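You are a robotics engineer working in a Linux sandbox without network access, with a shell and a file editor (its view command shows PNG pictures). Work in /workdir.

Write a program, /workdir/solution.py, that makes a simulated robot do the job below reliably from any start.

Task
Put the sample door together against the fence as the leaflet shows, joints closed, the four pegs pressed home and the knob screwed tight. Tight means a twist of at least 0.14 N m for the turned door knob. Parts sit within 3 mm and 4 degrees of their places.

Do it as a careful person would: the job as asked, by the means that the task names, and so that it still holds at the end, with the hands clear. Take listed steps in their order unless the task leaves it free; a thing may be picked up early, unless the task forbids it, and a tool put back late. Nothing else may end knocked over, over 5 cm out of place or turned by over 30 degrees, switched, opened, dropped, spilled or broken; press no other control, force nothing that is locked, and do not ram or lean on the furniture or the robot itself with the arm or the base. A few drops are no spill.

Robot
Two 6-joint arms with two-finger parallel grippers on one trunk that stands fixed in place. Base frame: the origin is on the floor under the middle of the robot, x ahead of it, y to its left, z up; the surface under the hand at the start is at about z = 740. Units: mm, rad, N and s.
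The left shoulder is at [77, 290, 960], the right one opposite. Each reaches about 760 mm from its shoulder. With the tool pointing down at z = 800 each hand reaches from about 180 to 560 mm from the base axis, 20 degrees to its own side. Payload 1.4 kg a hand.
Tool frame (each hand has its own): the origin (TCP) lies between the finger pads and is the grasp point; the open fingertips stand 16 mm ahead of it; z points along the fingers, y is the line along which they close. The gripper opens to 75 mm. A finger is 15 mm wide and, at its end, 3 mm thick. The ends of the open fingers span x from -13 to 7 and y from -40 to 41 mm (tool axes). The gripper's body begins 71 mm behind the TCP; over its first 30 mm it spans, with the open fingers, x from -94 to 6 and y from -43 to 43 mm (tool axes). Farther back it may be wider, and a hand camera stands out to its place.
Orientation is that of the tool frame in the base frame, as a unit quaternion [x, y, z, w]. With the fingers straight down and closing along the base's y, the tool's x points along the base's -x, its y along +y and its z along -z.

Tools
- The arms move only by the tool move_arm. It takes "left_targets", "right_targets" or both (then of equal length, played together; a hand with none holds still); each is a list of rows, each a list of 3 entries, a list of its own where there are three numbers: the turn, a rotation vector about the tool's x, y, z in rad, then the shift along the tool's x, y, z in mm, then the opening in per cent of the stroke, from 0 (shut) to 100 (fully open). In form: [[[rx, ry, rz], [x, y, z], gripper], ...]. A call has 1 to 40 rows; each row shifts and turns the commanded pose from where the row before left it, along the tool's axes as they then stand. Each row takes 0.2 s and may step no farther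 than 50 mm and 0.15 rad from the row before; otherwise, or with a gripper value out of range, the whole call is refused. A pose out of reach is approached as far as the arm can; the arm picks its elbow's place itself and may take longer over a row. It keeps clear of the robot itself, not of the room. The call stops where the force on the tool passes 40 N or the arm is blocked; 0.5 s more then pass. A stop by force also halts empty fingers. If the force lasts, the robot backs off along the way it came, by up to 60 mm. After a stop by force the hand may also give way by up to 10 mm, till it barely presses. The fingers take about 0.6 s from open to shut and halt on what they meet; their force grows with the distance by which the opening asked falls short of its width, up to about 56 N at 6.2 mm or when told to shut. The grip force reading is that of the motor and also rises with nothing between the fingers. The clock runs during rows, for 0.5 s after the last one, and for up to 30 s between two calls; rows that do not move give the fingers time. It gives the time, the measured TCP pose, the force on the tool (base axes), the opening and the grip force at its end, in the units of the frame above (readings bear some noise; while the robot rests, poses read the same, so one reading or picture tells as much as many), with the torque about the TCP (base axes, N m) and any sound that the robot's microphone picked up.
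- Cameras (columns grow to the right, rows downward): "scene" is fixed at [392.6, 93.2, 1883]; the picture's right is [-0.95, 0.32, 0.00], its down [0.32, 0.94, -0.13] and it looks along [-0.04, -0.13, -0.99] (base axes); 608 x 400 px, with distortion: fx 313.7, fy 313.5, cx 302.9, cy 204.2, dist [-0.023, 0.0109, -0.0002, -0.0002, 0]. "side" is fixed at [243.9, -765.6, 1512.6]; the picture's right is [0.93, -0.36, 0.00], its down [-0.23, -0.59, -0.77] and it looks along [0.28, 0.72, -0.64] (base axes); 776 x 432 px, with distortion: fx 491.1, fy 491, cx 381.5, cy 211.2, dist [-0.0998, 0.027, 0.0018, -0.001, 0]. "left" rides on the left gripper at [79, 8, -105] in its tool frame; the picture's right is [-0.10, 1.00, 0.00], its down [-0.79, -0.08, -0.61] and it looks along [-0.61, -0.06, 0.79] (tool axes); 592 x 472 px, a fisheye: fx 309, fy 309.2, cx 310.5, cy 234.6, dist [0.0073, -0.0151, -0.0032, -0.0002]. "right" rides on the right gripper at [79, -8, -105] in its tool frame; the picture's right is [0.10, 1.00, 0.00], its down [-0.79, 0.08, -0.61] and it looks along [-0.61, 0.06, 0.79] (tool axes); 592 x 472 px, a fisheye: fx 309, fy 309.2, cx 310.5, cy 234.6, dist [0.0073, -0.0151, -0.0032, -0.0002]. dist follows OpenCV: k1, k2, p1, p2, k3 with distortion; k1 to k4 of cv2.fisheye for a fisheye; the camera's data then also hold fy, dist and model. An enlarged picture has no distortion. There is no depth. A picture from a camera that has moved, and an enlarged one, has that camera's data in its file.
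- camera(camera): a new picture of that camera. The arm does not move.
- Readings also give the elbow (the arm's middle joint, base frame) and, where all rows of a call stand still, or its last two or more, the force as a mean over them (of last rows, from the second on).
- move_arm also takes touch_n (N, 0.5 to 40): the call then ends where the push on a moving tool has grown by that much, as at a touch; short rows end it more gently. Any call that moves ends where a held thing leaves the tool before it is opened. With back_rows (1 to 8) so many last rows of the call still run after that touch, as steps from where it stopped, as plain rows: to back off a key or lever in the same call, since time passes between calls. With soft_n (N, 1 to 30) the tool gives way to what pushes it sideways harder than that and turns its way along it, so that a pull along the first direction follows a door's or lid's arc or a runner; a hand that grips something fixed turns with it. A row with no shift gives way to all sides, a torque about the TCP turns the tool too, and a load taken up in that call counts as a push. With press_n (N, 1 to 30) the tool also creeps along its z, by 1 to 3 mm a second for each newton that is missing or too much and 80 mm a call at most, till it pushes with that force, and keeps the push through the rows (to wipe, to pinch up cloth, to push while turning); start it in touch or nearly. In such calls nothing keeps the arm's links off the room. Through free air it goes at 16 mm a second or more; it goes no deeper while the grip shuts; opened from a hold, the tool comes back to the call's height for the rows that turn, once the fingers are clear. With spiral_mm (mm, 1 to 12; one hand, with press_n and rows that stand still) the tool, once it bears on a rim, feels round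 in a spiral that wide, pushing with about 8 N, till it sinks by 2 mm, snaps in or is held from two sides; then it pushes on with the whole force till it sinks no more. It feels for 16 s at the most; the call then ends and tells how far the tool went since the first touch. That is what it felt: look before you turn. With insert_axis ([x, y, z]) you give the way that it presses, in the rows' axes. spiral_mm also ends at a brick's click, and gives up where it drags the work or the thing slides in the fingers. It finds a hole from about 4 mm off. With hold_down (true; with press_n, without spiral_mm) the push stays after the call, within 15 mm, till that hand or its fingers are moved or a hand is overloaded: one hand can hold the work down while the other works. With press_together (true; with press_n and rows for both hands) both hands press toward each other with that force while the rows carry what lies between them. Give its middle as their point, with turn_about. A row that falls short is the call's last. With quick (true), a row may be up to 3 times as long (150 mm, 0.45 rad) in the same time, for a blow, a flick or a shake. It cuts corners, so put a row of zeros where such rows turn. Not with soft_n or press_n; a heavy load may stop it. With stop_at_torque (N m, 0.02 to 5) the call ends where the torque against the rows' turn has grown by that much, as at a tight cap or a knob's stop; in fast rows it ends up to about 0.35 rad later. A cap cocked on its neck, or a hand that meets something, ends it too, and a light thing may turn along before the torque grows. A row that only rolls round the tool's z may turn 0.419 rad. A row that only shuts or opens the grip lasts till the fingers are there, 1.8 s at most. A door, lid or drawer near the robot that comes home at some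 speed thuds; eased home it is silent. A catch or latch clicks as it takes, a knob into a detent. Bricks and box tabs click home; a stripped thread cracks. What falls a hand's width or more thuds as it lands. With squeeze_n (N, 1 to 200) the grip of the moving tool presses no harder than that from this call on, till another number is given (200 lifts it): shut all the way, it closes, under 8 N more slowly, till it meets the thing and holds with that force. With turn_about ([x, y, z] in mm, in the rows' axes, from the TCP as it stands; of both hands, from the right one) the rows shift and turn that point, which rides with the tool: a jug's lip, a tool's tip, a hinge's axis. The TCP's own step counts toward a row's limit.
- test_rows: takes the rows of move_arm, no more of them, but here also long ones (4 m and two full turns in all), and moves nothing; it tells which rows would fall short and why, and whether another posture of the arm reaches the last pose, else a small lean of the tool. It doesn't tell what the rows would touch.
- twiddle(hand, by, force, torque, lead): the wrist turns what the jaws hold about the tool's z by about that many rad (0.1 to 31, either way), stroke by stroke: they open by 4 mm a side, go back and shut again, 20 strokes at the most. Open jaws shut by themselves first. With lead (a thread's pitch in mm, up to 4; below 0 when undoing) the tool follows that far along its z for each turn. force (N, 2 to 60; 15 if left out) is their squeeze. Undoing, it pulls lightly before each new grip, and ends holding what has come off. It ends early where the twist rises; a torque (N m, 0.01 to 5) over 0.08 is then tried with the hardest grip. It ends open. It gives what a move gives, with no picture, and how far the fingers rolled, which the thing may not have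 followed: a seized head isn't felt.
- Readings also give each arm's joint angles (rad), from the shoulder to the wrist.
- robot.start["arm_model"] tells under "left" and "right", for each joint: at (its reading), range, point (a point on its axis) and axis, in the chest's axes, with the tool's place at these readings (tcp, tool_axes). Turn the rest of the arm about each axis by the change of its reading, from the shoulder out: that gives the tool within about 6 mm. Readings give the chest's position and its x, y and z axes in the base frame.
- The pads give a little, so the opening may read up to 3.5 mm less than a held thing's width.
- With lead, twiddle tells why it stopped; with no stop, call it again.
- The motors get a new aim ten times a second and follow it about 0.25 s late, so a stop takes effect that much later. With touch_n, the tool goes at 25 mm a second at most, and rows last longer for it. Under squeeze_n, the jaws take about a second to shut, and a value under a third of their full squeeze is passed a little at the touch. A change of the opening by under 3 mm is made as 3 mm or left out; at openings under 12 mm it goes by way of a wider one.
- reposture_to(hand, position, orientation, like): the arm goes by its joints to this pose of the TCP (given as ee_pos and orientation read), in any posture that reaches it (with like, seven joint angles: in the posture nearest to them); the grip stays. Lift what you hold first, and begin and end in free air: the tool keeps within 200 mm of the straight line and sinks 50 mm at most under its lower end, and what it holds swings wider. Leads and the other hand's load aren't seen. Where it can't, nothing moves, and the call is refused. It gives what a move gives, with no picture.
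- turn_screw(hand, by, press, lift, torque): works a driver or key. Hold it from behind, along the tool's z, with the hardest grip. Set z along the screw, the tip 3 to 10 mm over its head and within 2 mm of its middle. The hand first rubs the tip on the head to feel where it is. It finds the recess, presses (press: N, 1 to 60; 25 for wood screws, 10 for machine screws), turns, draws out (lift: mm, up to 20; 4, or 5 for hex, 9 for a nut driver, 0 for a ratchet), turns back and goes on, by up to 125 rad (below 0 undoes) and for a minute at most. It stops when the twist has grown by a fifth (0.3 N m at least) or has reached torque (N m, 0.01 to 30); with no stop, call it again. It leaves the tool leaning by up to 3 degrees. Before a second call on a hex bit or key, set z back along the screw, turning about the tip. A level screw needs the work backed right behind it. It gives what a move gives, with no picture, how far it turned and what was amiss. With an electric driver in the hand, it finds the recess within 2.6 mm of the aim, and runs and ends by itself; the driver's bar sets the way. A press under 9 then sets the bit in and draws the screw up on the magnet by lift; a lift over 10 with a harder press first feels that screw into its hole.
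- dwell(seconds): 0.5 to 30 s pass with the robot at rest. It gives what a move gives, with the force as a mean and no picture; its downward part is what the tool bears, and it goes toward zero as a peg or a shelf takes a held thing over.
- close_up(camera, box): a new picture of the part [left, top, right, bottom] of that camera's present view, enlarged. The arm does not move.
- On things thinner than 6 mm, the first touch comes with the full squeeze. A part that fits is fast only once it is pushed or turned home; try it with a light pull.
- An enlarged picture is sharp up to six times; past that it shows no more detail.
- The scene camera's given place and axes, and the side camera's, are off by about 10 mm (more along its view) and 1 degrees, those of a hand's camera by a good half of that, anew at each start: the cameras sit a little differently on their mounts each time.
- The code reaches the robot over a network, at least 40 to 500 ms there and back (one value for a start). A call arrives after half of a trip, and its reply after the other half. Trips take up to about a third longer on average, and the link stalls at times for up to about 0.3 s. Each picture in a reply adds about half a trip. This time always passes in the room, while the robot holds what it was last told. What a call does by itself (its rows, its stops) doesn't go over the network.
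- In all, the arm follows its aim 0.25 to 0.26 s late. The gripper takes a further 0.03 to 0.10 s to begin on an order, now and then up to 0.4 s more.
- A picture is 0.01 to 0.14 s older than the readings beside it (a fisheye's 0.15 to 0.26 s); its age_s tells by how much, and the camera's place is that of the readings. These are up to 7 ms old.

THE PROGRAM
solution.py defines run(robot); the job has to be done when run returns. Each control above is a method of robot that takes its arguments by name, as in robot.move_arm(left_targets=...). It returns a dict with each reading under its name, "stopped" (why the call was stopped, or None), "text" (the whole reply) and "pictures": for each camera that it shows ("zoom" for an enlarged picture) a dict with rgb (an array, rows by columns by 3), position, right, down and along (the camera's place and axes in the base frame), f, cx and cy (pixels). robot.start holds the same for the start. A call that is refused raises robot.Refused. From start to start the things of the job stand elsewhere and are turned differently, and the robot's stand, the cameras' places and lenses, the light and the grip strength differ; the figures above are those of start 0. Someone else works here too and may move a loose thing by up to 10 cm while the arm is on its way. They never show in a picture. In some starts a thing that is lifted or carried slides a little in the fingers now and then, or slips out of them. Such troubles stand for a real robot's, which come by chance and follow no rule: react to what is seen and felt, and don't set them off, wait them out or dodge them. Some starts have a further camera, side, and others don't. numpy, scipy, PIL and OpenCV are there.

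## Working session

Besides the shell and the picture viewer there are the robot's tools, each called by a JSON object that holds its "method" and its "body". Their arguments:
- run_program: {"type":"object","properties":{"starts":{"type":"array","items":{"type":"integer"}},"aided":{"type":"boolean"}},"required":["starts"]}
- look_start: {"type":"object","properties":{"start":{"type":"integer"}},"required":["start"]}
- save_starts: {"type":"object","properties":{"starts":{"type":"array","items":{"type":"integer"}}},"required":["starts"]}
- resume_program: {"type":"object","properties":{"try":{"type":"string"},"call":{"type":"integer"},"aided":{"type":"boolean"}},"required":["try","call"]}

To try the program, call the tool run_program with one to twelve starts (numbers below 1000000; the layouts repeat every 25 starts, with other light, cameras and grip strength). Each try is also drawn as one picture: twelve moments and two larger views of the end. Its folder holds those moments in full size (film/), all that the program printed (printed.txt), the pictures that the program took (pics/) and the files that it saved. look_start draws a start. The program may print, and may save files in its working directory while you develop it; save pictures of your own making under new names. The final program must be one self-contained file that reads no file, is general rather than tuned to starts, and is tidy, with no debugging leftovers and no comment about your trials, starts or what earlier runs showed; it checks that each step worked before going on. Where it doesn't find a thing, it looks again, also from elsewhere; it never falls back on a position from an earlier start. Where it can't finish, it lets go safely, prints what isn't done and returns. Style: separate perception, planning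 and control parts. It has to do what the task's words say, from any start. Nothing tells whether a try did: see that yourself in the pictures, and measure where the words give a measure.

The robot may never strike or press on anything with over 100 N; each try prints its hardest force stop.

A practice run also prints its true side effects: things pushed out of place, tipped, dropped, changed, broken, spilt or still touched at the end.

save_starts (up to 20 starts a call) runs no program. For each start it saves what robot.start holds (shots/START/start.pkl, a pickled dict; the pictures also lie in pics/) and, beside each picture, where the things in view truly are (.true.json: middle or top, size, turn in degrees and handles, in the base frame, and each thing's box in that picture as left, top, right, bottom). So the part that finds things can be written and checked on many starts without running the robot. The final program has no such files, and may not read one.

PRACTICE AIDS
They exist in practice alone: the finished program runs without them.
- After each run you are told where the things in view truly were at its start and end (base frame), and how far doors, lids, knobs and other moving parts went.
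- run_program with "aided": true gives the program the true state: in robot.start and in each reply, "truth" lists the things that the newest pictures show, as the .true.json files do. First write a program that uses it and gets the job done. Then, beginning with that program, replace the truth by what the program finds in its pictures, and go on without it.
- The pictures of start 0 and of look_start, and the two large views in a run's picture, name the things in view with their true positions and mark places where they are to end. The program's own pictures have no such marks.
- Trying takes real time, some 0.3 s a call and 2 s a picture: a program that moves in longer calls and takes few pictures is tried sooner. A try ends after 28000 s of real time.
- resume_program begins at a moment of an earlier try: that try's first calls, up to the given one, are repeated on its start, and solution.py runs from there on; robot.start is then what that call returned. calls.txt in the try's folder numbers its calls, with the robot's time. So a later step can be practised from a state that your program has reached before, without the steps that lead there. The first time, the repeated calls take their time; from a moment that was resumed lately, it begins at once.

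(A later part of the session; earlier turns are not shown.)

```bash
cd /workdir && cat src/60_skills*
```

```text
# ----------------------------------------------------------------------------
# Control: handling the parts
# ----------------------------------------------------------------------------

PARKED = np.array([-1.05, 0.0, 1.8, 1.3, math.pi / 2, 0.0])
LOOKOUTS = ((-40, 90, 130, 0, 0.3), (-90, 130, 100, -1.2, 0.2), (-20, 250, 90, 0, 0.3), (-20, 380, 150, 0, 0.4),
            (-140, 380, 130, 0, 0), (-140, 200, 130, 0, 0), (-140, 20, 130, 0, 0))
COARSE = spread(1.5, 1.2, 1.3, 1.5)
UP = np.array([0.0, 0.0, 1.0])
HOVER = 3.5
SLIDING_FORCE = 0.6
TIGHT = 0.2
PITCH = 0.7
SLIPPING_SQUEEZE = 32


class Worker:
    """Picks, places and pushes parts with one hand at a time, while the other keeps out of the way."""

    def __init__(self, robot):
        self.robot = robot
        self.bench = Bench(robot)
        self.arms = [Arm(robot, side) for side in ("left", "right")]
        self.planner = Planner(self.arms, self.bench)
        for arm in self.arms:
            arm.calibration = Calibration(arm.chain, self.bench.frame)

    def lift_needed(self, arm, tool):
        """How far a tool pose has to rise till the fingers, and what they hold, clear everything on the kit."""
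        points = [carry(tool, finger_shape(0).corners)]
        if arm.held:
            points.append(carry(tool @ arm.hold, arm.held.shape.corners))
        tops = [carry(part.pose, part.shape.corners)[:, 2].max() + 14 for part in self.bench.parts]
        return max([TRAVEL_HEIGHT] + tops) - np.vstack(points)[:, 2].min()

    def lift_off(self, arm):
        """Lift a held part a little. A peg that sits tight in its holder is pulled; anything else that sticks is left."""
        start = arm.tool
        in_holder = arm.held.kind == "peg" and abs(arm.load[1, 3] - HOLDER_Y) < 10
        for pull in (0, 5, 10, 15) if in_holder else (0,):
            arm.line(raised(start, 20), 7, pull * UP, arm.hold[:3, 3])
            if arm.tool[2, 3] > start[2, 3] + 9:
                return
        kind = arm.held.kind
        arm.line(start, force=NO_FORCE)
        self.let_go(arm, None)
        raise Trouble(f"the {kind} is stuck")

    def rise(self, arm):
        if arm.held and self.lift_needed(arm, arm.tool) > 30:
            self.lift_off(arm)
        height = self.lift_needed(arm, arm.tool)
        if height > 5:
            high = raised(arm.tool, height)
            if arm.calibration.margins(np.array([arm.tool, high])).min() > 0.01:
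                arm.line(high, pace=10)
            else:
                arm.dip(-height, TIP)

    def park(self, arm):
        if not arm.parked:
            self.rise(arm)
            arm.swing(arm.calibration.tool(PARKED, arm.play), pace=40)
            arm.parked = True

    def survey(self):
        for arm in self.arms:
            self.park(arm)
        self.bench.survey()

    def look_out(self, arm, x, y, z, yaw, tilt):
        """Look at the arm's own side of the kit from high up. Gives the view."""
        side = 1 if arm.side == "left" else -1
        arm.swing(pointing(x, side * y, z, side * yaw, tilt))
        return self.bench.look(arm)[0]

    def employ(self, arm):
        """Get a hand ready to move over the kit. The first time, it gets its bearings."""
        for other in self.arms:
            if other is not arm:
                self.park(other)
        arm.parked = False
        if arm.mount is None:
            arm.calibration = Calibration(arm.chain, self.bench.frame)
            for lookout in LOOKOUTS[:3]:
                self.look_out(arm, *lookout)
        self.rise(arm)

    def scout(self, kind):
        """Look for a missing part with the hands' cameras."""
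        for arm, lookout in itertools.product(self.arms, LOOKOUTS):
            if self.bench.missing(kind):
                self.employ(arm)
                with contextlib.suppress(Trouble):
                    self.bench.find_missing([self.look_out(arm, *lookout)])

    def travel(self, arm, tool):
        """Go over a tool pose. A load that juts out toward the leaflet is drawn back first."""
        self.employ(arm)
        jutting = carry(arm.load, arm.held.shape.corners)[:, 0].max() - KIT_HALF[0] if arm.held else 0
        if jutting > 10:
            arm.line(shifted(arm.tool, x=-jutting), pace=20)
        arm.swing(raised(tool, max(self.lift_needed(arm, tool), 15)))

    def reach_for(self, arm, part, tool):
        """Go over a tool pose, given in a part's frame, and look. Tells if the part lies as was thought."""
        planned = grip_frame(arm, part.kind, part.pose)
        self.travel(arm, planned @ tool)
        self.bench.inspect(arm, part)
        return np.all(np.abs(gap(planned, grip_frame(arm, part.kind, part.pose))) < spread(5, 5))

    def pick(self, arm, part, grip):
        """Shut the fingers on a part under the hand, and see how they hold it."""
        arm.set_opening(grip.opening)
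        arm.line(raised(grip_frame(arm, part.kind, part.pose) @ grip.tool, 22))
        if self.bench.look(arm, part)[1].shares[part] < 0.25:
            raise Trouble(f"the {part.kind} has gone from under the hand")
        frame = grip_frame(arm, part.kind, part.pose)
        if grip.opening - grip.width < 12:
            arm.settle(raised(frame @ grip.tool, 20), spread(1, 1, 2, 1.5), TIP)
        arm.line(frame @ grip.tool, pace=5)
        arm.settle(frame @ grip.tool, COARSE if part.kind in FLAT_PARTS else spread(0.9, 3, 1, 1.2))
        if part.kind in ROUND_PARTS:
            part.pose = frame
        arm.shut()
        if not grip.width - 7 < arm.opening < grip.width + 3:
            raise Trouble(f"the fingers missed the {part.kind}")
        self.bench.parts.remove(part)
        arm.held, arm.hold = part, clamped(part.kind, inverse(arm.tool) @ part.pose)
        part.doubt = spread(1.2, 1, 0.2, 0.6) if is_level(part) else spread(3, 6)
        self.bench.look(arm)
        part.doubt = np.maximum(part.doubt, spread(1.5, 1.5))

    def take(self, part, goal, aside=False):
        """Pick a part up in a grip that serves at its goal, and give the arm; or only put it aside.

        On the way it may be drawn nearer, or set down for a new grip.
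        """
        for _ in range(10):
            plan = self.planner.fetch(part, goal, aside)
            if plan is None:
                self.draw_near(part, goal)
                continue
            arm, grip, final = plan
            if self.reach_for(arm, part, grip.tool):
                self.pick(arm, part, grip)
                if final:
                    return arm
                self.set_down(arm, goal, aside)
                if aside:
                    return None
        raise Trouble(f"the {part.kind} doesn't stay where it is seen")

    def draw_near(self, part, goal):
        plan = self.planner.drag(part, goal) if part.kind in ("board", "tongued stile") else None
        if plan is None:
            raise Trouble(f"no hand can take the {part.kind}")
        self.shove(part, lambda: plan[1], plan[0])

    def set_down(self, arm, goal, aside=False):
        """Put the held part on a free piece of the mat."""
        self.rise(arm)
        self.bench.look(arm)
        plan = self.planner.stopover(arm.held, goal, aside, arm) or self.planner.stopover(arm.held, goal, False, arm)
        if plan is None:
            raise Trouble(f"there is no free place for the {arm.held.kind}")
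        self.put(arm, lambda: plan[2], spread(3, 3, 1.5, 1.5))

    def holding_at(self, arm, place):
        """The tool's pose that has the held part at a place."""
        return grip_frame(arm, arm.held.kind, place) @ inverse(arm.hold)

    def carry_to(self, arm, aim):
        """Carry the held part to over its aim, and look from there."""
        self.travel(arm, self.holding_at(arm, aim()))
        self.bench.look(arm)
        if arm.held.kind in FLAT_PARTS:
            above = self.holding_at(arm, raised(aim(), THICKNESS + 6))
            arm.line(above)
            arm.settle(above, 2 * COARSE)
        arm.line(self.holding_at(arm, raised(aim(), HOVER + 2)), pace=6)

    def line_up(self, arm, aim, tolerance, point=(0, 0, 0)):
        """Hold a point of the part just so over its aim that a dip will end there."""
        for _ in range(3):
            self.bench.look(arm)
            lever = carry(arm.hold, point)
            target = shifted(self.holding_at(arm, aim()), *(HOVER * arm.plunge(lever)))
            if arm.is_at(target, 1.3 * tolerance, lever, dipping=True):
                return
            arm.settle(target, tolerance, lever, dipping=True)

    def put(self, arm, aim, tolerance, point=(0, 0, 0)):
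        """Set the held part down on the mat. The aim is a function, as every look may correct it."""
        self.carry_to(arm, aim)
        self.line_up(arm, aim, tolerance, point)
        for _ in range(3):
            if arm.load[2, 3] > 0.6:
                arm.dip(arm.load[2, 3] + 0.6, arm.hold[:3, 3])
        self.let_go(arm, 0.0)

    def let_go(self, arm, height):
        """Open the fingers on a part that stands at a height, or at its own if that is None, and see where it is."""
        part, place = arm.held, arm.load
        arm.held = None
        self.bench.parts.append(part)
        part.pose = flat(*place[:2, 3], yaw_of(place), place[2, 3] if height is None else height)
        part.doubt = spread(0.3, 0.01, 2, 0.03) if height is None else level_doubt(1.5, 1)
        arm.set_opening(arm.opening + 2 + 2 * FINGER_ROOM)
        self.rise(arm)
        self.bench.look(arm, part)

    def withdraw(self, arm, x):
        """Draw the held part back out of the frame, turning it straight about the end that is least far in."""
        load = arm.load
        yaw = round(yaw_of(load) / math.pi) * math.pi
        behind = load[0, 3] - abs(math.sin(yaw_of(load))) * arm.held.shape.high[1]
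        for place in (behind, min(x, behind)):
            arm.line(self.holding_at(arm, flat(place, load[1, 3], yaw, load[2, 3] + 0.5)), 3, NO_FORCE)
        self.bench.unsettle()

    def get_behind(self, part, aim, side, along):
        """Set the fingers just off a flat part's +x or -x side. Gives the arm and its tool's pose in the part's frame."""
        back = flat(6 * side, 0)
        for _ in range(3):
            way = self.planner.way(part, pushers(part.kind, side, along), [part.pose @ back, aim()])
            if way is None:
                raise Trouble(f"no hand can push the {part.kind}")
            arm, grip = way
            if self.reach_for(arm, part, back @ grip.tool):
                arm.set_opening(grip.opening)
                start = part.pose @ back
                arm.line(start @ grip.tool, pace=6)
                arm.settle(start @ grip.tool, spread(1.2, 1, 1.3, 1.5), TIP)
                return arm, shifted(grip.tool, y=-arm.error(start @ grip.tool, TIP)[:3] @ start[:3, 1])
        raise Trouble(f"the {part.kind} doesn't stay where it is seen")

    def note_push(self, arm, part, tool):
        reached = arm.tool @ inverse(tool)
        part.pose, part.doubt = flat(*reached[:2, 3], yaw_of(reached)), level_doubt(2.5, 2)
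        self.bench.unsettle()

    def guide(self, arm, part, aim, tool, mouth):
        """Push a stile over the tips of both tenons by short steps, looking after each to keep it on its line.

        Gives the tool's pose in the stile's frame as corrected, and whether the stile went on squarely.
        """
        x, y = part.pose[:2, 3]
        for _ in range(12):
            x = min(x + 4, part.pose[0, 3] + 8)
            y += np.clip(aim()[1, 3] - part.pose[1, 3], -3, 3)
            arm.line(flat(x, y) @ tool, 3, np.array([SLIDING_FORCE, 0, 0]))
            before = part.pose
            self.note_push(arm, part, tool)
            part.pose = flat(max(before[0, 3], part.pose[0, 3]), before[1, 3])
            self.bench.look(arm, part)
            square = abs(yaw_of(part.pose)) < 0.025
            if part.pose[0, 3] > mouth + (6 if square else 0):
                break
        return shifted(tool, y=y - part.pose[1, 3]), square

    def shove(self, part, aim, side, force=0.0, along=0, mouth=None):
        """Slide a flat part over the mat to its aim, with the fingers against its +x or -x side."""
        arm, tool = self.get_behind(part, aim, side, along)
        square = True
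        if mouth is not None:
            tool, square = self.guide(arm, part, aim, tool, mouth)
        if square:
            start, place = part.pose, aim()
            direction = -side * place[:3, 0]
            length = np.linalg.norm(gap(start, place)[:3])
            for way in [*np.arange(10, length - 4, 20), length]:
                target = blend(start, place, way / max(length, 1e-6)) @ tool
                arm.line(target, 5, NO_FORCE)
                short = arm.error(target, TIP)[:3] @ direction
                if short > 7:
                    break
            if force:
                arm.line(shifted(target, *(direction * (1 - short))), 5, force * direction)
            self.note_push(arm, part, tool)
        arm.line(raised(part.pose @ flat(6 * side, 0) @ tool, 4), force=NO_FORCE)
        self.rise(arm)
        self.bench.look(arm, part)

    def steer(self, rail, side, place):
        """Swing a rail's free end sideways to where a pose has it, by shutting the fingers round its tenon."""
        way = self.planner.way(rail, tenon_grips(side), [place])
        if way is None:
            raise Trouble("no hand can reach the rail's tenon")
        arm, grip = way
        self.travel(arm, place @ grip.tool)
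        arm.set_opening(grip.opening)
        arm.line(place @ grip.tool, pace=6)
        self.bench.look(arm)
        arm.settle(place @ grip.tool, np.r_[2, 0.5, spread(0, 1.5, 1.5, 2)[2:]], TIP)
        arm.set_opening(grip.width - 0.5)
        arm.set_opening(grip.opening)
        self.bench.unsettle()
        self.rise(arm)
        self.bench.look(arm, rail)

    def seek(self, arm, aim):
        """Lower the held peg till it drops into its hole, or the knob till it drops over the stud."""
        self.carry_to(arm, aim)
        seeker = Seeker()
        for _ in range(12):
            self.line_up(arm, lambda: shifted(aim(), *seeker.best()), spread(0.4, 5, 1.2, 1.3))
            for _ in range(2):
                if gap(aim(), arm.load)[2] > -2.5:
                    arm.dip(gap(aim(), arm.load)[2] + 4, arm.hold[:3, 3])
            eye = self.bench.look(arm)[0].pose[:3, 3]
            foot, rim = arm.held.pose[:3, 3], aim()[:3, 3]
            if foot[2] < rim[2] - 2.2:
                return
            touching = eye + (foot - eye) * (eye[2] - rim[2]) / (eye[2] - foot[2])
            arm.hold = inverse(arm.tool) @ shifted(arm.load, *(touching - foot))
            seeker.missed((touching - rim)[:2])
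            arm.dip(-HOVER, arm.hold[:3, 3])
        raise Trouble(f"the {arm.held.kind} doesn't find its seat")

    def press(self, arm, hole):
        """Press the held peg down its hole, harder as long as it doesn't go on. Gives the height of its foot."""
        force = 0.0
        while force < 17:
            height = arm.load[2, 3]
            target = self.holding_at(arm, pose((*hole[:2, 3], max(height - 4, -1))))
            arm.line(target, 2, force * np.array([0.1, 0, -1]), arm.hold[:3, 3])
            if arm.load[2, 3] > height - 1.5:
                force += 4
        arm.relax()
        self.bench.unsettle()
        self.bench.look(arm)
        return arm.load[2, 3]

    def start_thread(self, arm, stud):
        """Set the held knob on the stud and turn it with a push, so that its thread takes."""
        tool = flat(0, 0, -heading(inverse(arm.hold))) @ inverse(arm.hold)
        first, last = self.planner.sweep(arm, stud(), tool)
        arm.hold = inverse(flat(0, 0, first - arm.calibration.bearing(stud())) @ tool)
        self.seek(arm, stud)
        arm.line(arm.tool, force=-4 * UP, point=arm.hold[:3, 3])
        arm.orbit(arm.tool, arm.load[:3, 3], last - first, force=-8 * UP)
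        arm.relax()
        self.bench.unsettle()
        self.bench.look(arm)
        if arm.load[2, 3] > STUD_TOP - 4:
            raise Trouble("the knob hasn't gone down over the stud")
        self.let_go(arm, None)

    def close_on(self, arm, knob, stud, tool, squeeze):
        """Look at the knob between the open fingers, and shut them on it."""
        knob.pose, knob.doubt = pose((*stud()[:2, 3], knob.pose[2, 3])), spread(0.7, 0.01, 1.5, 0.03)
        self.bench.unsettle()
        self.bench.look(arm, knob)
        arm.settle(facing(knob.pose, heading(arm.tool)) @ tool, spread(1, 10, 1.3, 1.5))
        arm.shut(squeeze)
        if not 24 < arm.opening < 34:
            raise Trouble("the fingers missed the knob")

    def screw(self, arm, knob, stud, grip):
        """Screw the knob down, stroke by stroke, in a grip that slips once it is tight.

        A first stroke with open fingers shows how much of the twist comes from the arm's own friction.
        """
        first, last = self.planner.sweep(arm, knob.pose, grip.tool)
        self.travel(arm, facing(knob.pose, first) @ grip.tool)
        arm.set_opening(grip.opening)
        self.bench.look(arm)
        arm.line(facing(knob.pose, first) @ grip.tool, pace=5)
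        arm.orbit(facing(knob.pose, first) @ grip.tool, knob.pose[:3, 3], last - first)
        friction, squeeze, tight_strokes = arm.twist, SLIPPING_SQUEEZE, 0
        for _ in range(math.ceil(12 * math.tau / (first - last))):
            arm.orbit(facing(knob.pose, last) @ grip.tool, knob.pose[:3, 3], first - last)
            self.close_on(arm, knob, stud, grip.tool, squeeze)
            push = 6 if knob.pose[2, 3] > STUD_TOP - 7.5 else 2
            arm.orbit(arm.tool, knob.pose[:3, 3], last - first, PITCH * (last - first) / math.tau, -push * UP)
            tight_strokes = tight_strokes + 1 if arm.twist - friction > TIGHT else 0
            if not tight_strokes and knob.pose[2, 3] < THICKNESS + 1 and arm.twist - friction > TIGHT / 2:
                squeeze += 6
            arm.relax()
            arm.set_opening(grip.opening)
            if tight_strokes == 2:
                break
        self.bench.unsettle()
        self.rise(arm)
        self.bench.look(arm, knob)
        if tight_strokes < 2 or knob.pose[2, 3] > THICKNESS + 2:
            raise Trouble("the knob hasn't come tight on its seat")

    def recover(self):
        """After trouble, get both hands empty and clear of the parts."""
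        self.bench.stale = True
        for arm in (arm for arm in self.arms if not arm.parked):
            if arm.held and arm.is_shut:
                arm.held = None
            if arm.held:
                self.unload(arm)
            else:
                arm.relax()
                arm.set_opening(arm.opening + 10)
            self.rise(arm)

    def unload(self, arm):
        """Let go of a part safely: where it is if it stands on something, else on a free piece of the mat."""
        arm.relax()
        part = arm.held
        part.pose = arm.load
        clear = part.bottom - float(ground(self.bench.bodies, part.middle))
        if clear > 2:
            try:
                return self.set_down(arm, Goal([], usual_grips(part.kind)), aside=True)
            except Trouble:
                if not arm.held or arm.is_shut:
                    raise
            part.pose = arm.load
            arm.dip(part.bottom - float(ground(self.bench.bodies, part.middle)), arm.hold[:3, 3])
        return self.let_go(arm, None)
```

```bash
cd /workdir && cat src/70_job* dev/harness.py dev/sol_full.py dev/lib.py; grep LAG runs/033_start11/log.txt | head -60
```

```text
# ----------------------------------------------------------------------------
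# The job
# ----------------------------------------------------------------------------

TRIES = 8
PEG_SEAT = 3.0


class Job:
    """Does whatever the bench shows to be next in the leaflet's order, till nothing is left."""

    def __init__(self, robot):
        self.worker = Worker(robot)
        self.bench = self.worker.bench
        self.door = Door(self.bench)
        self.begun = set()
        self.tries = collections.Counter()
        self.pushes = collections.Counter()
        self.closed_at = None
        self.tight = False

    def next_step(self):
        """What isn't done yet, and the method with its arguments that does it; None when the door is finished."""
        filled, strays = self.door.filled(), self.door.strays()
        empty = next((slot for slot in SLOTS if slot not in filled), None)
        short = self.short_slots(filled)
        usable = empty and not short and [part.kind for part in strays] == [empty.kind]
        if strays and (short or empty) and not usable:
            return f"clearing the {strays[0].kind} out of the way", self.clear, strays[0]
        upcoming = TONGUED if TONGUED in filled and filled[TONGUED].pose[0, 3] < TONGUED.mouth - 10 else empty
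        crooked = set(short) <= {upcoming} and self.crooked_rail(upcoming, filled)
        if crooked:
            return f"squaring the rails for {upcoming.name}", self.square, crooked, filled
        if short:
            last = list(filled)[-1]
            slot = next((slot for slot in short if slot in RAILS and last is not TONGUED), last)
            return f"pushing {slot.name} home", self.push_home, slot, filled[slot]
        if empty:
            return f"laying {empty.name}", self.lay, empty
        for number, (slot, side) in enumerate(HOLES, 1):
            hole = functools.partial(self.door.hole, slot, side, filled[slot])
            if self.door.standing_at("peg", hole()) not in self.bench.built_in:
                return f"pressing peg {number} home", self.fit_peg, hole, filled[slot]
        if not self.tight:
            return "screwing the knob tight", self.fit_knob, functools.partial(self.door.stud, filled[TONGUED])
        return None

    def short_slots(self, filled):
        """The slots whose parts have yet to be pushed home.

        The tongued stile takes all others along. It is closed by a firm push, and again if it has given since.
        """
        if TONGUED in filled and filled[TONGUED].pose[0, 3] > TONGUED.mouth:
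            return [TONGUED] if self.closed_at is None or filled[TONGUED].pose[0, 3] < self.closed_at - 0.9 else []
        return [slot for slot, part in filled.items() if slot.lacking(part) > 2.5]

    def crooked_rail(self, slot, filled):
        """The rail whose rear tenon has to be set right before a slot's part can come in; None if both will do."""
        if slot not in (*BOARDS, TONGUED):
            return None
        outward = [(self.door.tenon(rail, filled[rail], -1)[1] - filled[GROOVED].pose[1, 3]) * side - HOLE_Y
                   for rail, side in zip(RAILS, both(1))]
        narrowest, widest, skew = (-1.2, 1.2, 2.5) if slot is TONGUED else (-2.5, 6, 3.5)
        if narrowest < sum(outward) < widest and abs(outward[1] - outward[0]) / 2 < skew:
            return None
        return RAILS[np.argmax(np.abs(outward))]

    def choose(self, kind, goal):
        """The loose part of a kind to take next: one that is in the way, else the nearest that a hand can take."""
        if not any(part.kind == kind for part in self.door.loose()):
            self.worker.survey()
            self.worker.scout(kind)
        strays = self.door.strays()
        parts = sorted((part for part in self.door.loose() if part.kind == kind),
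                       key=lambda part: (part not in strays, not is_level(part), round(part.middle[0] / 20), -abs(part.middle[1])))
        if not parts:
            raise Trouble(f"no loose {kind} is to be seen")
        return next((part for part in parts if len(parts) == 1 or self.worker.planner.fetch(part, goal)), parts[0])

    def clear(self, part):
        self.worker.take(part, Goal([], usual_grips(part.kind)), aside=True)

    def lay(self, slot, part=None):
        """Set a part down at the entry of its slot. One that has got stuck on its way in is drawn back first."""
        arm = self.worker.take(part or self.choose(slot.kind, slot.goal), slot.goal)
        if part and arm.load[0, 3] > slot.entry[0, 3] + 2:
            self.worker.withdraw(arm, slot.entry[0, 3])
        self.pushes[slot] = 0
        tolerance = spread(1.5, 1.5, 1.2, 1) if slot in BOARDS else np.r_[1.5, 0.6, spread(0, 0.7, 1.2, 1)[2:]]
        point = (-slot.rear * 99, 1, 0) if slot in RAILS else (0, 0, 0)
        self.worker.put(arm, lambda: self.door.entry(slot), tolerance, point)

    def push_home(self, slot, part):
        """Push a part home, more firmly the second time. If it stays short after that, lay it anew."""
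        tries = self.pushes[slot]
        self.pushes[slot] += 1
        if tries >= (4 if slot is TONGUED else 2) and slot.lacking(part) > 2.5 and not self.door.pegged:
            self.lay(slot, part)
        elif slot is TONGUED:
            self.close(part)
        else:
            self.worker.shove(part, lambda: self.door.home(slot, part), slot.rear, 8.0 if tries else 3.0)
        if slot.lacking(part) <= 2.5:
            self.pushes[slot] = 0
            filled = self.door.filled()
            for held in RAILS if slot is TONGUED else {slot} & {*BOARDS}:
                self.bench.tie(filled[held], filled[GROOVED], filled[GROOVED].pose @ inverse(GROOVED.place) @ held.place)

    def close(self, stile):
        """Push the tongued stile over the tenons. If one end hangs back, that end is pushed level first."""
        x, yaw = stile.pose[0, 3], yaw_of(stile.pose)
        if abs(yaw) > 0.02 and TONGUED.mouth - 3 < x < TONGUED.place[0, 3] - 4:
            aim = flat(x + HOLE_Y * abs(yaw) + 2, 3 * self.door.middle_line(TONGUED) - 2 * stile.pose[1, 3])
            self.worker.shove(stile, lambda: aim, TONGUED.rear, 4.0, along=math.copysign(80, yaw))
            return
        self.worker.shove(stile, lambda: self.door.home(TONGUED, stile), TONGUED.rear, 8.0,
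                          mouth=TONGUED.mouth if x < TONGUED.mouth + 4 else None)
        if TONGUED.lacking(stile) <= 2:
            self.closed_at = min(stile.pose[0, 3], TONGUED.place[0, 3] + 0.3)

    def square(self, slot, filled):
        rail = filled[slot]
        place = shifted(slot.place, x=-slot.lacking(rail), y=filled[GROOVED].pose[1, 3])
        self.worker.steer(rail, slot.rear, place)

    def fit_peg(self, hole, stile):
        goal = Goal([hole(), raised(hole(), PEG_SEAT - THICKNESS)], usual_grips("peg"))
        standing = self.door.standing_at("peg", hole())
        peg = standing or self.choose("peg", goal)
        arm = self.worker.take(peg, goal)
        if not standing:
            self.worker.seek(arm, hole)
        height = self.worker.press(arm, hole())
        self.door.pegged = self.door.filled()
        self.bench.built_in.update(self.door.pegged.values())
        self.worker.let_go(arm, None)
        if height > PEG_SEAT + 1.8:
            raise Trouble("the peg isn't home")
        self.bench.tie(peg, stile, raised(hole(), PEG_SEAT - THICKNESS))

    def fit_knob(self, stud):
        goal = Goal([raised(stud(), -8)], round_grips("knob", (TURNING_TILT,)))
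        knob = self.door.standing_at("knob", stud())
        if knob is None:
            knob = self.choose("knob", goal)
            self.worker.start_thread(self.worker.take(knob, goal), stud)
        self.bench.built_in.add(knob)
        grip = goal.grips[0]
        arm = max(self.worker.arms, key=lambda arm: np.subtract(*self.worker.planner.sweep(arm, knob.pose, grip.tool))
                  - 0.8 * arm.parked)
        self.worker.screw(arm, knob, stud, grip)
        self.tight, self.closed_at = True, None

    def advance(self):
        """Do the next step. Tells if there was none left."""
        if self.bench.stale:
            self.worker.survey()
        step = self.next_step()
        if step is None:
            return True
        self.task, method, *arguments = step
        if self.task not in self.begun:
            self.begun.add(self.task)
            self.tries.clear()
        self.tries[self.task] += 1
        method(*arguments)
        return False

    def run(self):
        self.task = "finding the parts"
        for _ in range(120):
            try:
                if self.advance():
                    self.worker.survey()
                    if self.next_step() is None:
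                        print("The door is finished.")
                        return
            except Trouble as trouble:
                print(f"While {self.task}: {trouble}.")
                self.tries["trouble"] += 0.4
                with contextlib.suppress(Trouble):
                    self.worker.recover()
            if max(self.tries.values(), default=0) > TRIES:
                break
        print(f"Not done: {self.task} and the steps after it.")
        with contextlib.suppress(Trouble):
            self.worker.recover()
            for arm in self.worker.arms:
                self.worker.park(arm)


def run(robot):
    Job(robot).run()
"""dev: logging hooks. use: from harness import *; hook(robot)"""
import sys; sys.path.insert(0,'/workdir/dev')
import lib
from lib import *
import traceback,os
class G: n=0; K=None; truth=[]; f=None; robot=None; calls=0; t=0; pics=True; stop=None
def log(*a):
    if G.f is None: G.f=open('log.txt','w')
    print(f'[{G.calls}]',*a,file=G.f); G.f.flush()
def v(x,n=1): return '('+' '.join(f'{a:.{n}f}' for a in np.ravel(x))+')'
def ps(P): return v([*P[:3,3],np.degrees(yaw_of(P)),np.degrees(lean_of(P))])
def ts(T): return v([*T[:3,3],np.degrees(heading(T)),np.degrees(np.arccos(np.clip(-T[2,2],-1,1)))])
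def es(e): return v(np.r_[e[:3],np.degrees(e[3:])])
class Logged:
    def __init__(s,r): s._r=r; s.start=r.start; s.Refused=r.Refused
    def __getattr__(s,name):
        f=getattr(s._r,name)
        def call(**k):
            out=f(**k); G.calls+=1; G.t=out.get('t',G.t)
            if 'truth' in out and out.get('pictures'): G.truth=out['truth']
            opts={a:b for a,b in k.items() if 'targets' not in a}
            opts.pop('squeeze_n',0)
            if out.get('stopped') or (name not in('camera','close_up') and opts): log(name,opts,'STOP:',out.get('stopped'),[(a,b) for a,b in out.items() if not any(a.startswith(p) for p in('left_','right_','chest','text','truth','pictures','stopped','left joints','right joints'))])
            elif any('heard' in a or 'sound' in a or 'reach' in a for a in out): log(name,[(a,b) for a,b in out.items() if 'heard' in a or 'sound' in a or 'reach' in a])
            return out
        return call
def truth_of(part):
    if G.K is None: return ''
    c=[t for t in G.truth if KINDS.get(t['name'])==part.kind]
    if not c: return 'T?'
    t=min(c,key=lambda t:np.linalg.norm(carry(inverse(G.K),t['centre'])-part.middle))
    return 'T'+v([*(carry(inverse(G.K),t['centre'])-part.middle),wrap(np.radians(t['yaw']+(-90 if part.kind=='tongued stile' else 90)))*57.3,t['tilt']])
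def trace(cls,name,show):
    f=getattr(cls,name)
    def g(self,*a,**k):
        n=G.calls
        try: r=f(self,*a,**k)
        except Trouble as e: log(name,'TROUBLE',e); raise
        s=show(self,r,G.calls-n,*a,**k)
        if s is not None: log(name,s)
        return r
    setattr(cls,name,g)
def show_look(b,r,n,arm,*unsure):
    view,fit=r; G.n+=1
    if G.pics: cv2.imwrite(f'v{G.n:03d}.jpg',draw(view,b.bodies+view.riders,1.5),[1,80])
    d=gap(arm.calibration.camera,view.pose); tool=view.pose@inverse(arm.mount); d=gap(arm.calibration.camera@inverse(arm.mount),tool)
    s=f'#{G.n} {arm.side[0]} {ts(tool)} sh {fit.share:.2f}/{fit.count} d{es(d)} n{n}'
    for p in list(unsure)+([arm.held] if arm.held else []): s+=f' | {p.kind[:7]} {ps(p.pose)} {fit.shares.get(p,-1):.2f}/{fit.counts.get(p,0)} {truth_of(p)}'
    low=[f'{p.kind[:5]}{v(p.pose[:2,3],0)}{fit.shares[p]:.2f}/{fit.counts[p]}' for p in b.parts if fit.counts.get(p,0)>100 and fit.shares[p]<.4]
    return s+(' LOW '+' '.join(low) if low else '')
RAW=[]
def door(w): log('DOOR',' '.join(f'{p.kind[:5]}{ps(p.pose)}{truth_of(p)}' for p in w.bench.parts if abs(p.pose[1,3])<140))
def hook(robot):
    if 'truth' in robot.start:
        k=[t for t in robot.start['truth'] if 'kit' in t['name']]
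        if k: G.K=flat(*k[0]['centre'][:2],0,757)
    trace(Bench,'look',show_look)
    trace(Bench,'survey',lambda b,r,n:' '.join(f'{p.kind[:7]}{ps(p.pose)}' for p in b.parts))
    trace(Bench,'inspect',lambda b,r,n,arm,p:f'{p.kind} {ps(p.pose)}')
    trace(Arm,'settle',lambda a,r,n,T,tol,point=(0,0,0),**k:f'{n}x left {es(a.error(T,point))}' if n else None)
    trace(Arm,'line',lambda a,r,n,T,*x,**k:f'{ts(T)} err {es(a.error(T))} F{v(a.reply[a.side+"_wrist_force"])}'+(f' load {ps(a.load)}' if a.held else '')+(f' f{v(x[1],0)}' if len(x)>1 and np.any(x[1]) else ''))
    trace(Arm,'dip',lambda a,r,n,d,p:f'{d:.1f} -> {ps(a.load) if a.held else ts(a.tool)}')
    trace(Arm,'orbit',lambda a,r,n,s0,c,ang,*x,**k:f'{np.degrees(ang):.0f} -> {ts(a.tool)} lag{v(np.degrees(a.command-a.joints-a.lag.lead(a.joints,0)))} tw {a.twist:.2f} M{v(a.reply[a.side+"_torque"],2)} F{v(a.reply[a.side+"_wrist_force"])} w{a.opening} g{a.reply[a.side+"_gripper_force"]}'+(f' load {ps(a.load)}' if a.held else ''))
    trace(Arm,'swing',lambda a,r,n,T,*x,**k:f'{a.side[0]} {ts(T)} err {es(a.error(T))}')
    trace(Worker,'pick',lambda w,r,n,arm,p,g:f'{p.kind} opening {arm.opening} force {arm.reply[arm.side+"_gripper_force"]}')
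    trace(Planner,'fetch',lambda w,r,n,p,*a:f'{p.kind} '+(f'{r[0].side} grip {ts(r[1].tool)} open {r[1].opening:.0f} final {r[2]}' if r else 'None'))
    trace(Seeker,'missed',lambda s,r,n,o:f'{v(o,2)} next {v(s.best(),2)}')
    adv=Job.advance
    def advance(j):
        if not j.bench.stale:
            G.step=getattr(G,'step',0)+1; st=j.next_step(); checkpoint(j,f'{G.calls}'); log('=====',st and st[0],f't={G.t:.0f} real={time.time()-G.t0:.0f}')
            if G.stop and G.stop(j,st): raise KeyError('stop')
        return adv(j)
    Job.advance=advance; G.t0=time.time()
    G.robot=Logged(robot); return G.robot
def guarded(f,robot):
    t=time.time()
    try: f(hook(robot))
    except Exception: log(traceback.format_exc()); print(traceback.format_exc()[-900:])
    print('real %.0f s, cpu %.0f s, looks %d'%(time.time()-t,time.process_time(),G.n))

class _P(pickle.Pickler):
    def persistent_id(s,o): return 'robot' if isinstance(o,Logged) else None
class _U(pickle.Unpickler):
    def persistent_load(s,i): return G.robot
def checkpoint(w,name):
    with open(f'cp_{name}.pkl','wb') as f: _P(f).dump((w,G.calls,G.K,G.n))
    door(w)
def restore(path):
    w,G.calls,G.K,G.n=_U(open('/workdir/runs/'+path,'rb')).load()
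    b=w.bench
    if not hasattr(w,'begun'): w.begun=set()
    if not hasattr(b,'ties'):
        b.ties={}; b.built_in=set(); w.door.pegged=None; w.tight=False; f=w.door.filled()
        for sl in BOARDS:
            if sl in f and sl.lacking(f[sl])<3: b.tie(f[sl],f[GROOVED],f[GROOVED].pose@inverse(GROOVED.place)@sl.place)
        for sl,sd in HOLES if b.fastened else ():
            h=w.door.hole(sl,sd,f[sl]); p=w.door.standing_at('peg',h)
            if p in b.fastened: b.tie(p,f[sl],raised(h,-15)); w.door.pegged=f; b.built_in.update(f.values())
    return w
import sys; sys.path.insert(0,'/workdir/dev')
from harness import *
def run(robot): guarded(lambda r: Job(r).run(), robot)
"""dev: load all src files into one namespace"""
import glob as _g
for _f in sorted(_g.glob('/workdir/src/*.py')): exec(compile(open(_f).read(),_f,'exec'))
import pickle,json,sys,time
np.set_printoptions(precision=2,suppress=True,linewidth=200)
KINDS={'tongued stile':'tongued stile','grooved stile':'grooved stile','tenoned rail':'rail','tongued board':'board','walnut peg':'peg','turned door knob':'knob'}
def truth_things(s):
    T={}
    for f in _g.glob(f'/workdir/shots/{s%25}/pics/*.true.json'):
        for t in json.load(open(f))['things']: T[(t['name'],tuple(t['centre']))]=t
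    return list(T.values())
def truth_world(things,K=None):
    if K is None:
        k=[t for t in things if 'kit' in t['name']][0]['centre']; K=flat(k[0],k[1],0,757)
    B=[Body('kit',np.eye(4))]
    for t in things:
        if t['name'] not in KINDS: continue
        kind=KINDS[t['name']]; sh=SHAPES[kind]; c=carry(inverse(K),t['centre'])
        yaw=np.radians(t['yaw']+(-90 if kind=='tongued stile' else 90)); R=rotation((0,0,yaw))
        if t['tilt']>2: R=rotation((0,-np.radians(t['tilt']),0))@R
        P=pose(c-R@sh.middle,R)
        if t['tilt']<=2: P[2,3]=t['foot_top_z'][0]-757
        B.append(Body(kind,P))
    return K,B
def start_of(s): return pickle.load(open(f'/workdir/shots/{s}/start.pkl','rb'))
def draw(view,bodies,scale=1,wanted=None):
    wanted=wanted or [b for b in bodies if b.kind!='palm']
    e=Edges(view,bodies,wanted); P=e.points(bodies); g,off,there=e.match(view,P,2)
    im=cv2.resize(np.clip(view.rgb[...,::-1],0,255).astype(np.uint8),None,fx=scale,fy=scale,interpolation=cv2.INTER_CUBIC)
    for u,o,t in zip(view.pixels(P),off,there):
        cv2.circle(im,tuple(np.round(((u+.5)*scale-.5)*16).astype(int)),11,(0,255,0) if t and abs(o)<.8 else (0,0,255),-1,cv2.LINE_AA,4)
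    return im
def tool_of(st,h): return pose(st[h+'_ee_pos'],Rotation.from_quat(st[h+'_orientation']).as_matrix())
def classes(v):
    col={PINE:(150,230,240),CEDAR:(40,60,230),WALNUT:(200,0,200),FELT:(200,120,0),BLACK:(0,0,0),STEEL:(128,128,128),UNKNOWN:(128,128,128),TABLE:(255,255,255),DESK_MAT:(0,120,0)}
    return sum(v.belief[m][...,None]*np.array(c) for m,c in col.items()).clip(0,255).astype(np.uint8)
[13] LAG swing q (0.87 0.62 1.66 0.22 1.63 0.06) lag (0.46 1.39 -1.20 -1.08 -0.58 -1.00) F (-0.8 2.4 0.4) M (0.01 0.02 0.06) [173.0, 167.0, 1174.0]
[15] LAG from-1 q (0.88 0.63 1.67 0.22 1.63 0.06) lag (0.39 1.23 0.39 0.89 0.79 0.65) F (0.0 1.3 1.2) M (-0.04 -0.01 -0.03) [171.9, 166.1, 1174.1]
[17] LAG from1 q (0.87 0.61 1.64 0.23 1.63 0.06) lag (-0.31 -1.21 -0.06 -1.31 -0.84 -1.05) F (0.4 -0.8 -0.6) M (0.03 0.00 0.04) [170.1, 169.0, 1175.9]
[18] LAG swing q (0.94 0.80 1.36 0.34 1.62 0.04) lag (0.52 1.40 -1.08 0.84 -0.56 -0.76) F (-2.1 4.8 -0.5) M (-0.05 -0.02 0.04) [184.1, 131.9, 1145.0]
[20] LAG from-1 q (0.95 0.80 1.37 0.34 1.62 0.04) lag (0.25 1.26 0.77 0.60 0.64 0.60) F (0.8 -0.9 1.8) M (-0.01 -0.02 -0.01) [182.1, 130.0, 1143.9]
[22] LAG from1 q (0.94 0.78 1.35 0.34 1.62 0.04) lag (-0.32 -1.59 -0.55 -0.85 -0.67 -1.00) F (0.0 0.2 -0.9) M (0.00 0.02 0.07) [181.0, 134.0, 1148.0]
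[23] LAG swing q (0.97 0.94 1.10 0.46 1.58 -0.01) lag (0.53 1.70 -1.45 0.91 -0.49 -0.80) F (-2.7 5.5 -1.1) M (-0.04 -0.04 0.05) [192.1, 107.1, 1115.9]
[25] LAG from-1 q (0.98 0.94 1.12 0.46 1.59 -0.01) lag (0.29 1.70 -0.36 1.03 0.55 0.52) F (-1.3 0.9 1.0) M (-0.07 -0.02 -0.01) [190.1, 106.1, 1114.9]
[27] LAG from1 q (0.98 0.94 1.07 0.47 1.59 -0.01) lag (-0.51 -2.48 0.55 -1.47 -0.71 -0.95) F (0.1 -1.4 -0.8) M (0.06 -0.01 0.04) [190.0, 106.2, 1115.7]
[28] LAG swing q (0.97 1.11 0.74 0.77 1.58 -0.02) lag (-0.51 1.78 -1.35 1.04 -0.39 -0.60) F (-4.4 5.8 -0.6) M (-0.02 -0.04 0.04) [204.0, 88.0, 1078.1]
[30] LAG from-1 q (0.97 1.13 0.72 0.80 1.58 -0.02) lag (0.49 0.66 2.00 -0.30 0.97 1.00) F (1.8 -0.3 0.6) M (-0.01 -0.03 -0.01) [206.1, 86.0, 1073.0]
[32] LAG from1 q (0.97 1.08 0.74 0.77 1.58 -0.01) lag (-0.20 -1.05 -1.69 -0.40 -0.67 -0.81) F (-0.9 0.2 -2.3) M (0.03 0.01 0.04) [203.0, 91.9, 1085.0]
[33] LAG swing q (1.02 0.86 1.23 0.41 1.59 -0.00) lag (0.54 -2.63 1.77 -1.74 0.62 0.54) F (2.8 -3.6 0.1) M (0.04 0.03 -0.06) [175.9, 112.1, 1131.9]
[35] LAG from-1 q (1.03 0.87 1.24 0.40 1.59 -0.01) lag (0.28 1.19 0.84 0.34 0.65 0.82) F (0.0 1.0 0.6) M (-0.09 -0.01 -0.05) [174.1, 109.9, 1130.9]
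[37] LAG from1 q (1.03 0.84 1.24 0.39 1.59 -0.01) lag (-0.65 -1.26 -0.82 -0.66 -0.85 -0.77) F (-1.0 1.3 -1.4) M (0.04 0.05 0.03) [171.0, 114.9, 1136.9]
[38] LAG swing q (1.10 0.98 0.96 0.94 2.01 1.04) lag (-0.02 1.65 -1.20 0.87 1.10 1.08) F (-2.2 5.1 0.0) M (-0.02 -0.04 -0.03) [169.0, 87.1, 1107.0]
[40] LAG from-1 q (1.11 0.99 0.96 0.94 2.01 1.04) lag (0.36 1.08 0.46 0.67 1.02 1.14) F (0.2 0.3 0.8) M (-0.05 0.04 -0.06) [167.1, 85.0, 1104.9]
```

```bash
cd /workdir && ls runs | tail -20; ls runs/032_start*/ | head -30; cat runs/032_start*/log.txt | cut -c1-260 | tail -80
```

```text
022_start3
022_start9
023_start3
024_start14
025_start11
025_start3
025_start9
026_start11
027_start9
028_start9
029_start9
030_start9
031_start0
031_start11
031_start12
031_start15
031_start3
031_start8
032_start9
033_start11
calls.txt
film
film.png
log.txt
pics
printed.txt
solution.py
v177.jpg
v178.jpg
v179.jpg
[655] fetch peg right grip (-11.9 0.0 37.8 -0.0 35.0) open 24 final True
[656] swing r (95.9 -113.1 69.0 16.0 35.0) err (-0.2 -0.2 -2.0 -0.1 0.2 -0.1)
[657] look #177 r (96.8 -113.3 71.4 16.0 35.3) sh 0.88/606 d(0.7 -0.4 0.5 0.0 -0.1 -0.2) n1 | peg (106.5 -109.8 3.0 0.0 0.0) 0.83/59 T(-0.5 -0.2 0.5 117.0 0.0)
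[657] inspect peg (106.5 -109.8 3.0 0.0 0.0)
[659] line (95.1 -113.1 62.8 16.0 35.0) err (0.6 0.4 0.5 0.1 -0.3 0.1) F(-0.4 -0.4 1.0)
[660] look #178 r (94.3 -114.0 61.9 15.8 34.6) sh 0.87/615 d(-0.2 -0.5 -0.4 -0.1 0.1 -0.0) n1 | peg (106.6 -109.8 3.0 0.0 0.0) 0.74/57 T(-0.6 -0.2 0.5 117.0 0.0)
[661] line (95.2 -113.1 40.8 16.0 35.0) err (-0.1 0.4 -0.6 0.0 -0.2 0.1) F(-0.1 0.0 2.6)
[663] look #179 r (95.9 -113.3 40.8 16.0 35.1) sh 0.82/515 d(0.0 -0.1 0.2 -0.0 -0.0 -0.0) n1 | peg (106.6 -109.7 3.3 16.0 0.0) 0.68/19 T(0.4 -0.3 0.2 117.0 0.0)
[663] pick peg opening 6.6 force 60.1
[663] RAMP vertical
[664] R vertical 8 off 58 mm 9.4 deg moved (-1.1 -0.3 -1.3 -0.1 0.2 -0.0) F (3.0 0.3 8.3) 
[665] R vertical 12 off 87 mm 14.3 deg moved (-2.1 -0.6 -2.3 -0.1 0.5 -0.0) F (1.2 -0.8 9.9) 
[666] R vertical 14 off 101 mm 16.5 deg moved (-3.1 -0.9 -3.4 -0.2 0.8 0.0) F (-0.5 -0.4 13.3) 
[667] move_arm {} STOP: stopped in row 3 (right hand): the arm was blocked; the commanded pose is now the measured one [('t', 1076.3), ('stops so far', 1)]
[667] R vertical 16 offset (-84.0 -22.5 -83.9 -5.4 19.2 0.4) STOPPED
[669] back (-0.2 -0.6 -0.6 -0.0 0.0 -0.1)
[669] RAMP outward
[670] R outward 12 off 48 mm 5.4 deg moved (-1.0 -0.3 -2.6 -0.1 0.2 -0.0) F (-2.1 -1.8 11.1) 
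[671] R outward 16 off 66 mm 7.5 deg moved (-0.8 -0.3 -3.2 -0.0 0.1 -0.0) F (-2.9 -0.9 15.8) 
[672] R outward 20 off 83 mm 9.5 deg moved (-1.0 -0.3 -3.8 -0.0 0.1 0.0) F (-5.6 -1.7 18.9) 
[673] R outward 22 off 92 mm 10.5 deg moved (-1.2 -0.4 -4.2 -0.0 0.2 0.0) F (-6.3 -2.1 20.5) 
[674] R outward 24 off 101 mm 11.6 deg moved (-0.7 -0.2 -4.6 0.0 0.0 -0.0) F (-6.8 -1.7 20.9) 
[675] R outward 26 off 109 mm 12.8 deg moved (-0.5 -0.1 -5.1 0.0 -0.1 0.0) F (-8.0 -2.5 22.7) 
[676] R outward 28 off 118 mm 13.9 deg moved (-0.3 0.0 -5.9 0.1 -0.2 0.0) F (-10.1 -3.2 26.3) 
[677] R outward 30 off 125 mm 14.8 deg moved (-0.7 -0.1 -7.5 0.1 -0.1 0.0) F (-9.3 -2.8 27.0) 
[678] move_arm {} STOP: stopped in row 3 (right hand): the arm was blocked; the commanded pose is now the measured one [('t', 1089.9), ('stops so far', 2)]
[678] R outward 32 offset (-70.0 -20.2 -120.8 -4.2 15.2 0.0) STOPPED
[680] back (1.6 0.7 -1.1 0.1 -0.2 0.0)
[680] RAMP touch
[681] move_arm {'soft_n': 30} STOP: None [('t', 1093.6), ('stops so far', 2)]
[681] R touch 12 off 87 mm 14.4 deg moved (-0.9 -0.0 -4.1 -0.1 0.4 0.0) F (1.5 -0.7 13.5) right_elbow: [290.0, -228.9, 1104.9]
right joints allow a turn about the tool's z of: [1.92, -2.094]
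chest position: [-0.3, -0.2, 960.1]
chest axes: [[1.0, 0.0, 0.0003], [0.0, 1.0, -0.0001], [-0.0003, 0.0001, 1.0]]
stops so far: 2
[682] move_arm {'soft_n': 30} STOP: stopped in row 3 (right hand): the arm was blocked; the commanded pose is now the measured one [('t', 1095.3), ('stops so far', 3)]
[682] R touch 16 offset (-84.0 -22.5 -83.9 -5.4 19.2 0.4) STOPPED
[684] back (1.5 -0.0 -1.2 0.1 -0.3 -0.0)
[684] RAMP press
[685] move_arm {'press_n': 9.84} STOP: None [('t', 1099.0), ('stops so far', 3)]
[685] R press 12 off 87 mm 13.9 deg moved (-0.4 0.1 -4.5 -0.3 0.9 0.1) F (-5.5 -2.3 14.5) 0.063]
right_elbow: [292.1, -228.1, 1102.1]
right joints allow a turn about the tool's z of: [1.92, -2.094]
chest position: [-0.3, -0.2, 960.1]
chest axes: [[1.0, 0.0, 0.0004], [0.0, 1.0, 0.0], [-0.0004, 0.0, 1.0]]
stops so far: 3
[686] move_arm {'press_n': 13.12} STOP: stopped in row 3 (right hand): the arm was blocked; the commanded pose is now the measured one [('t', 1100.8), ('stops so far', 4)]
[686] R press 16 offset (-84.0 -22.5 -83.9 -5.4 19.2 0.4) STOPPED
[688] back (1.4 0.1 -1.7 0.1 -0.4 0.1)
```

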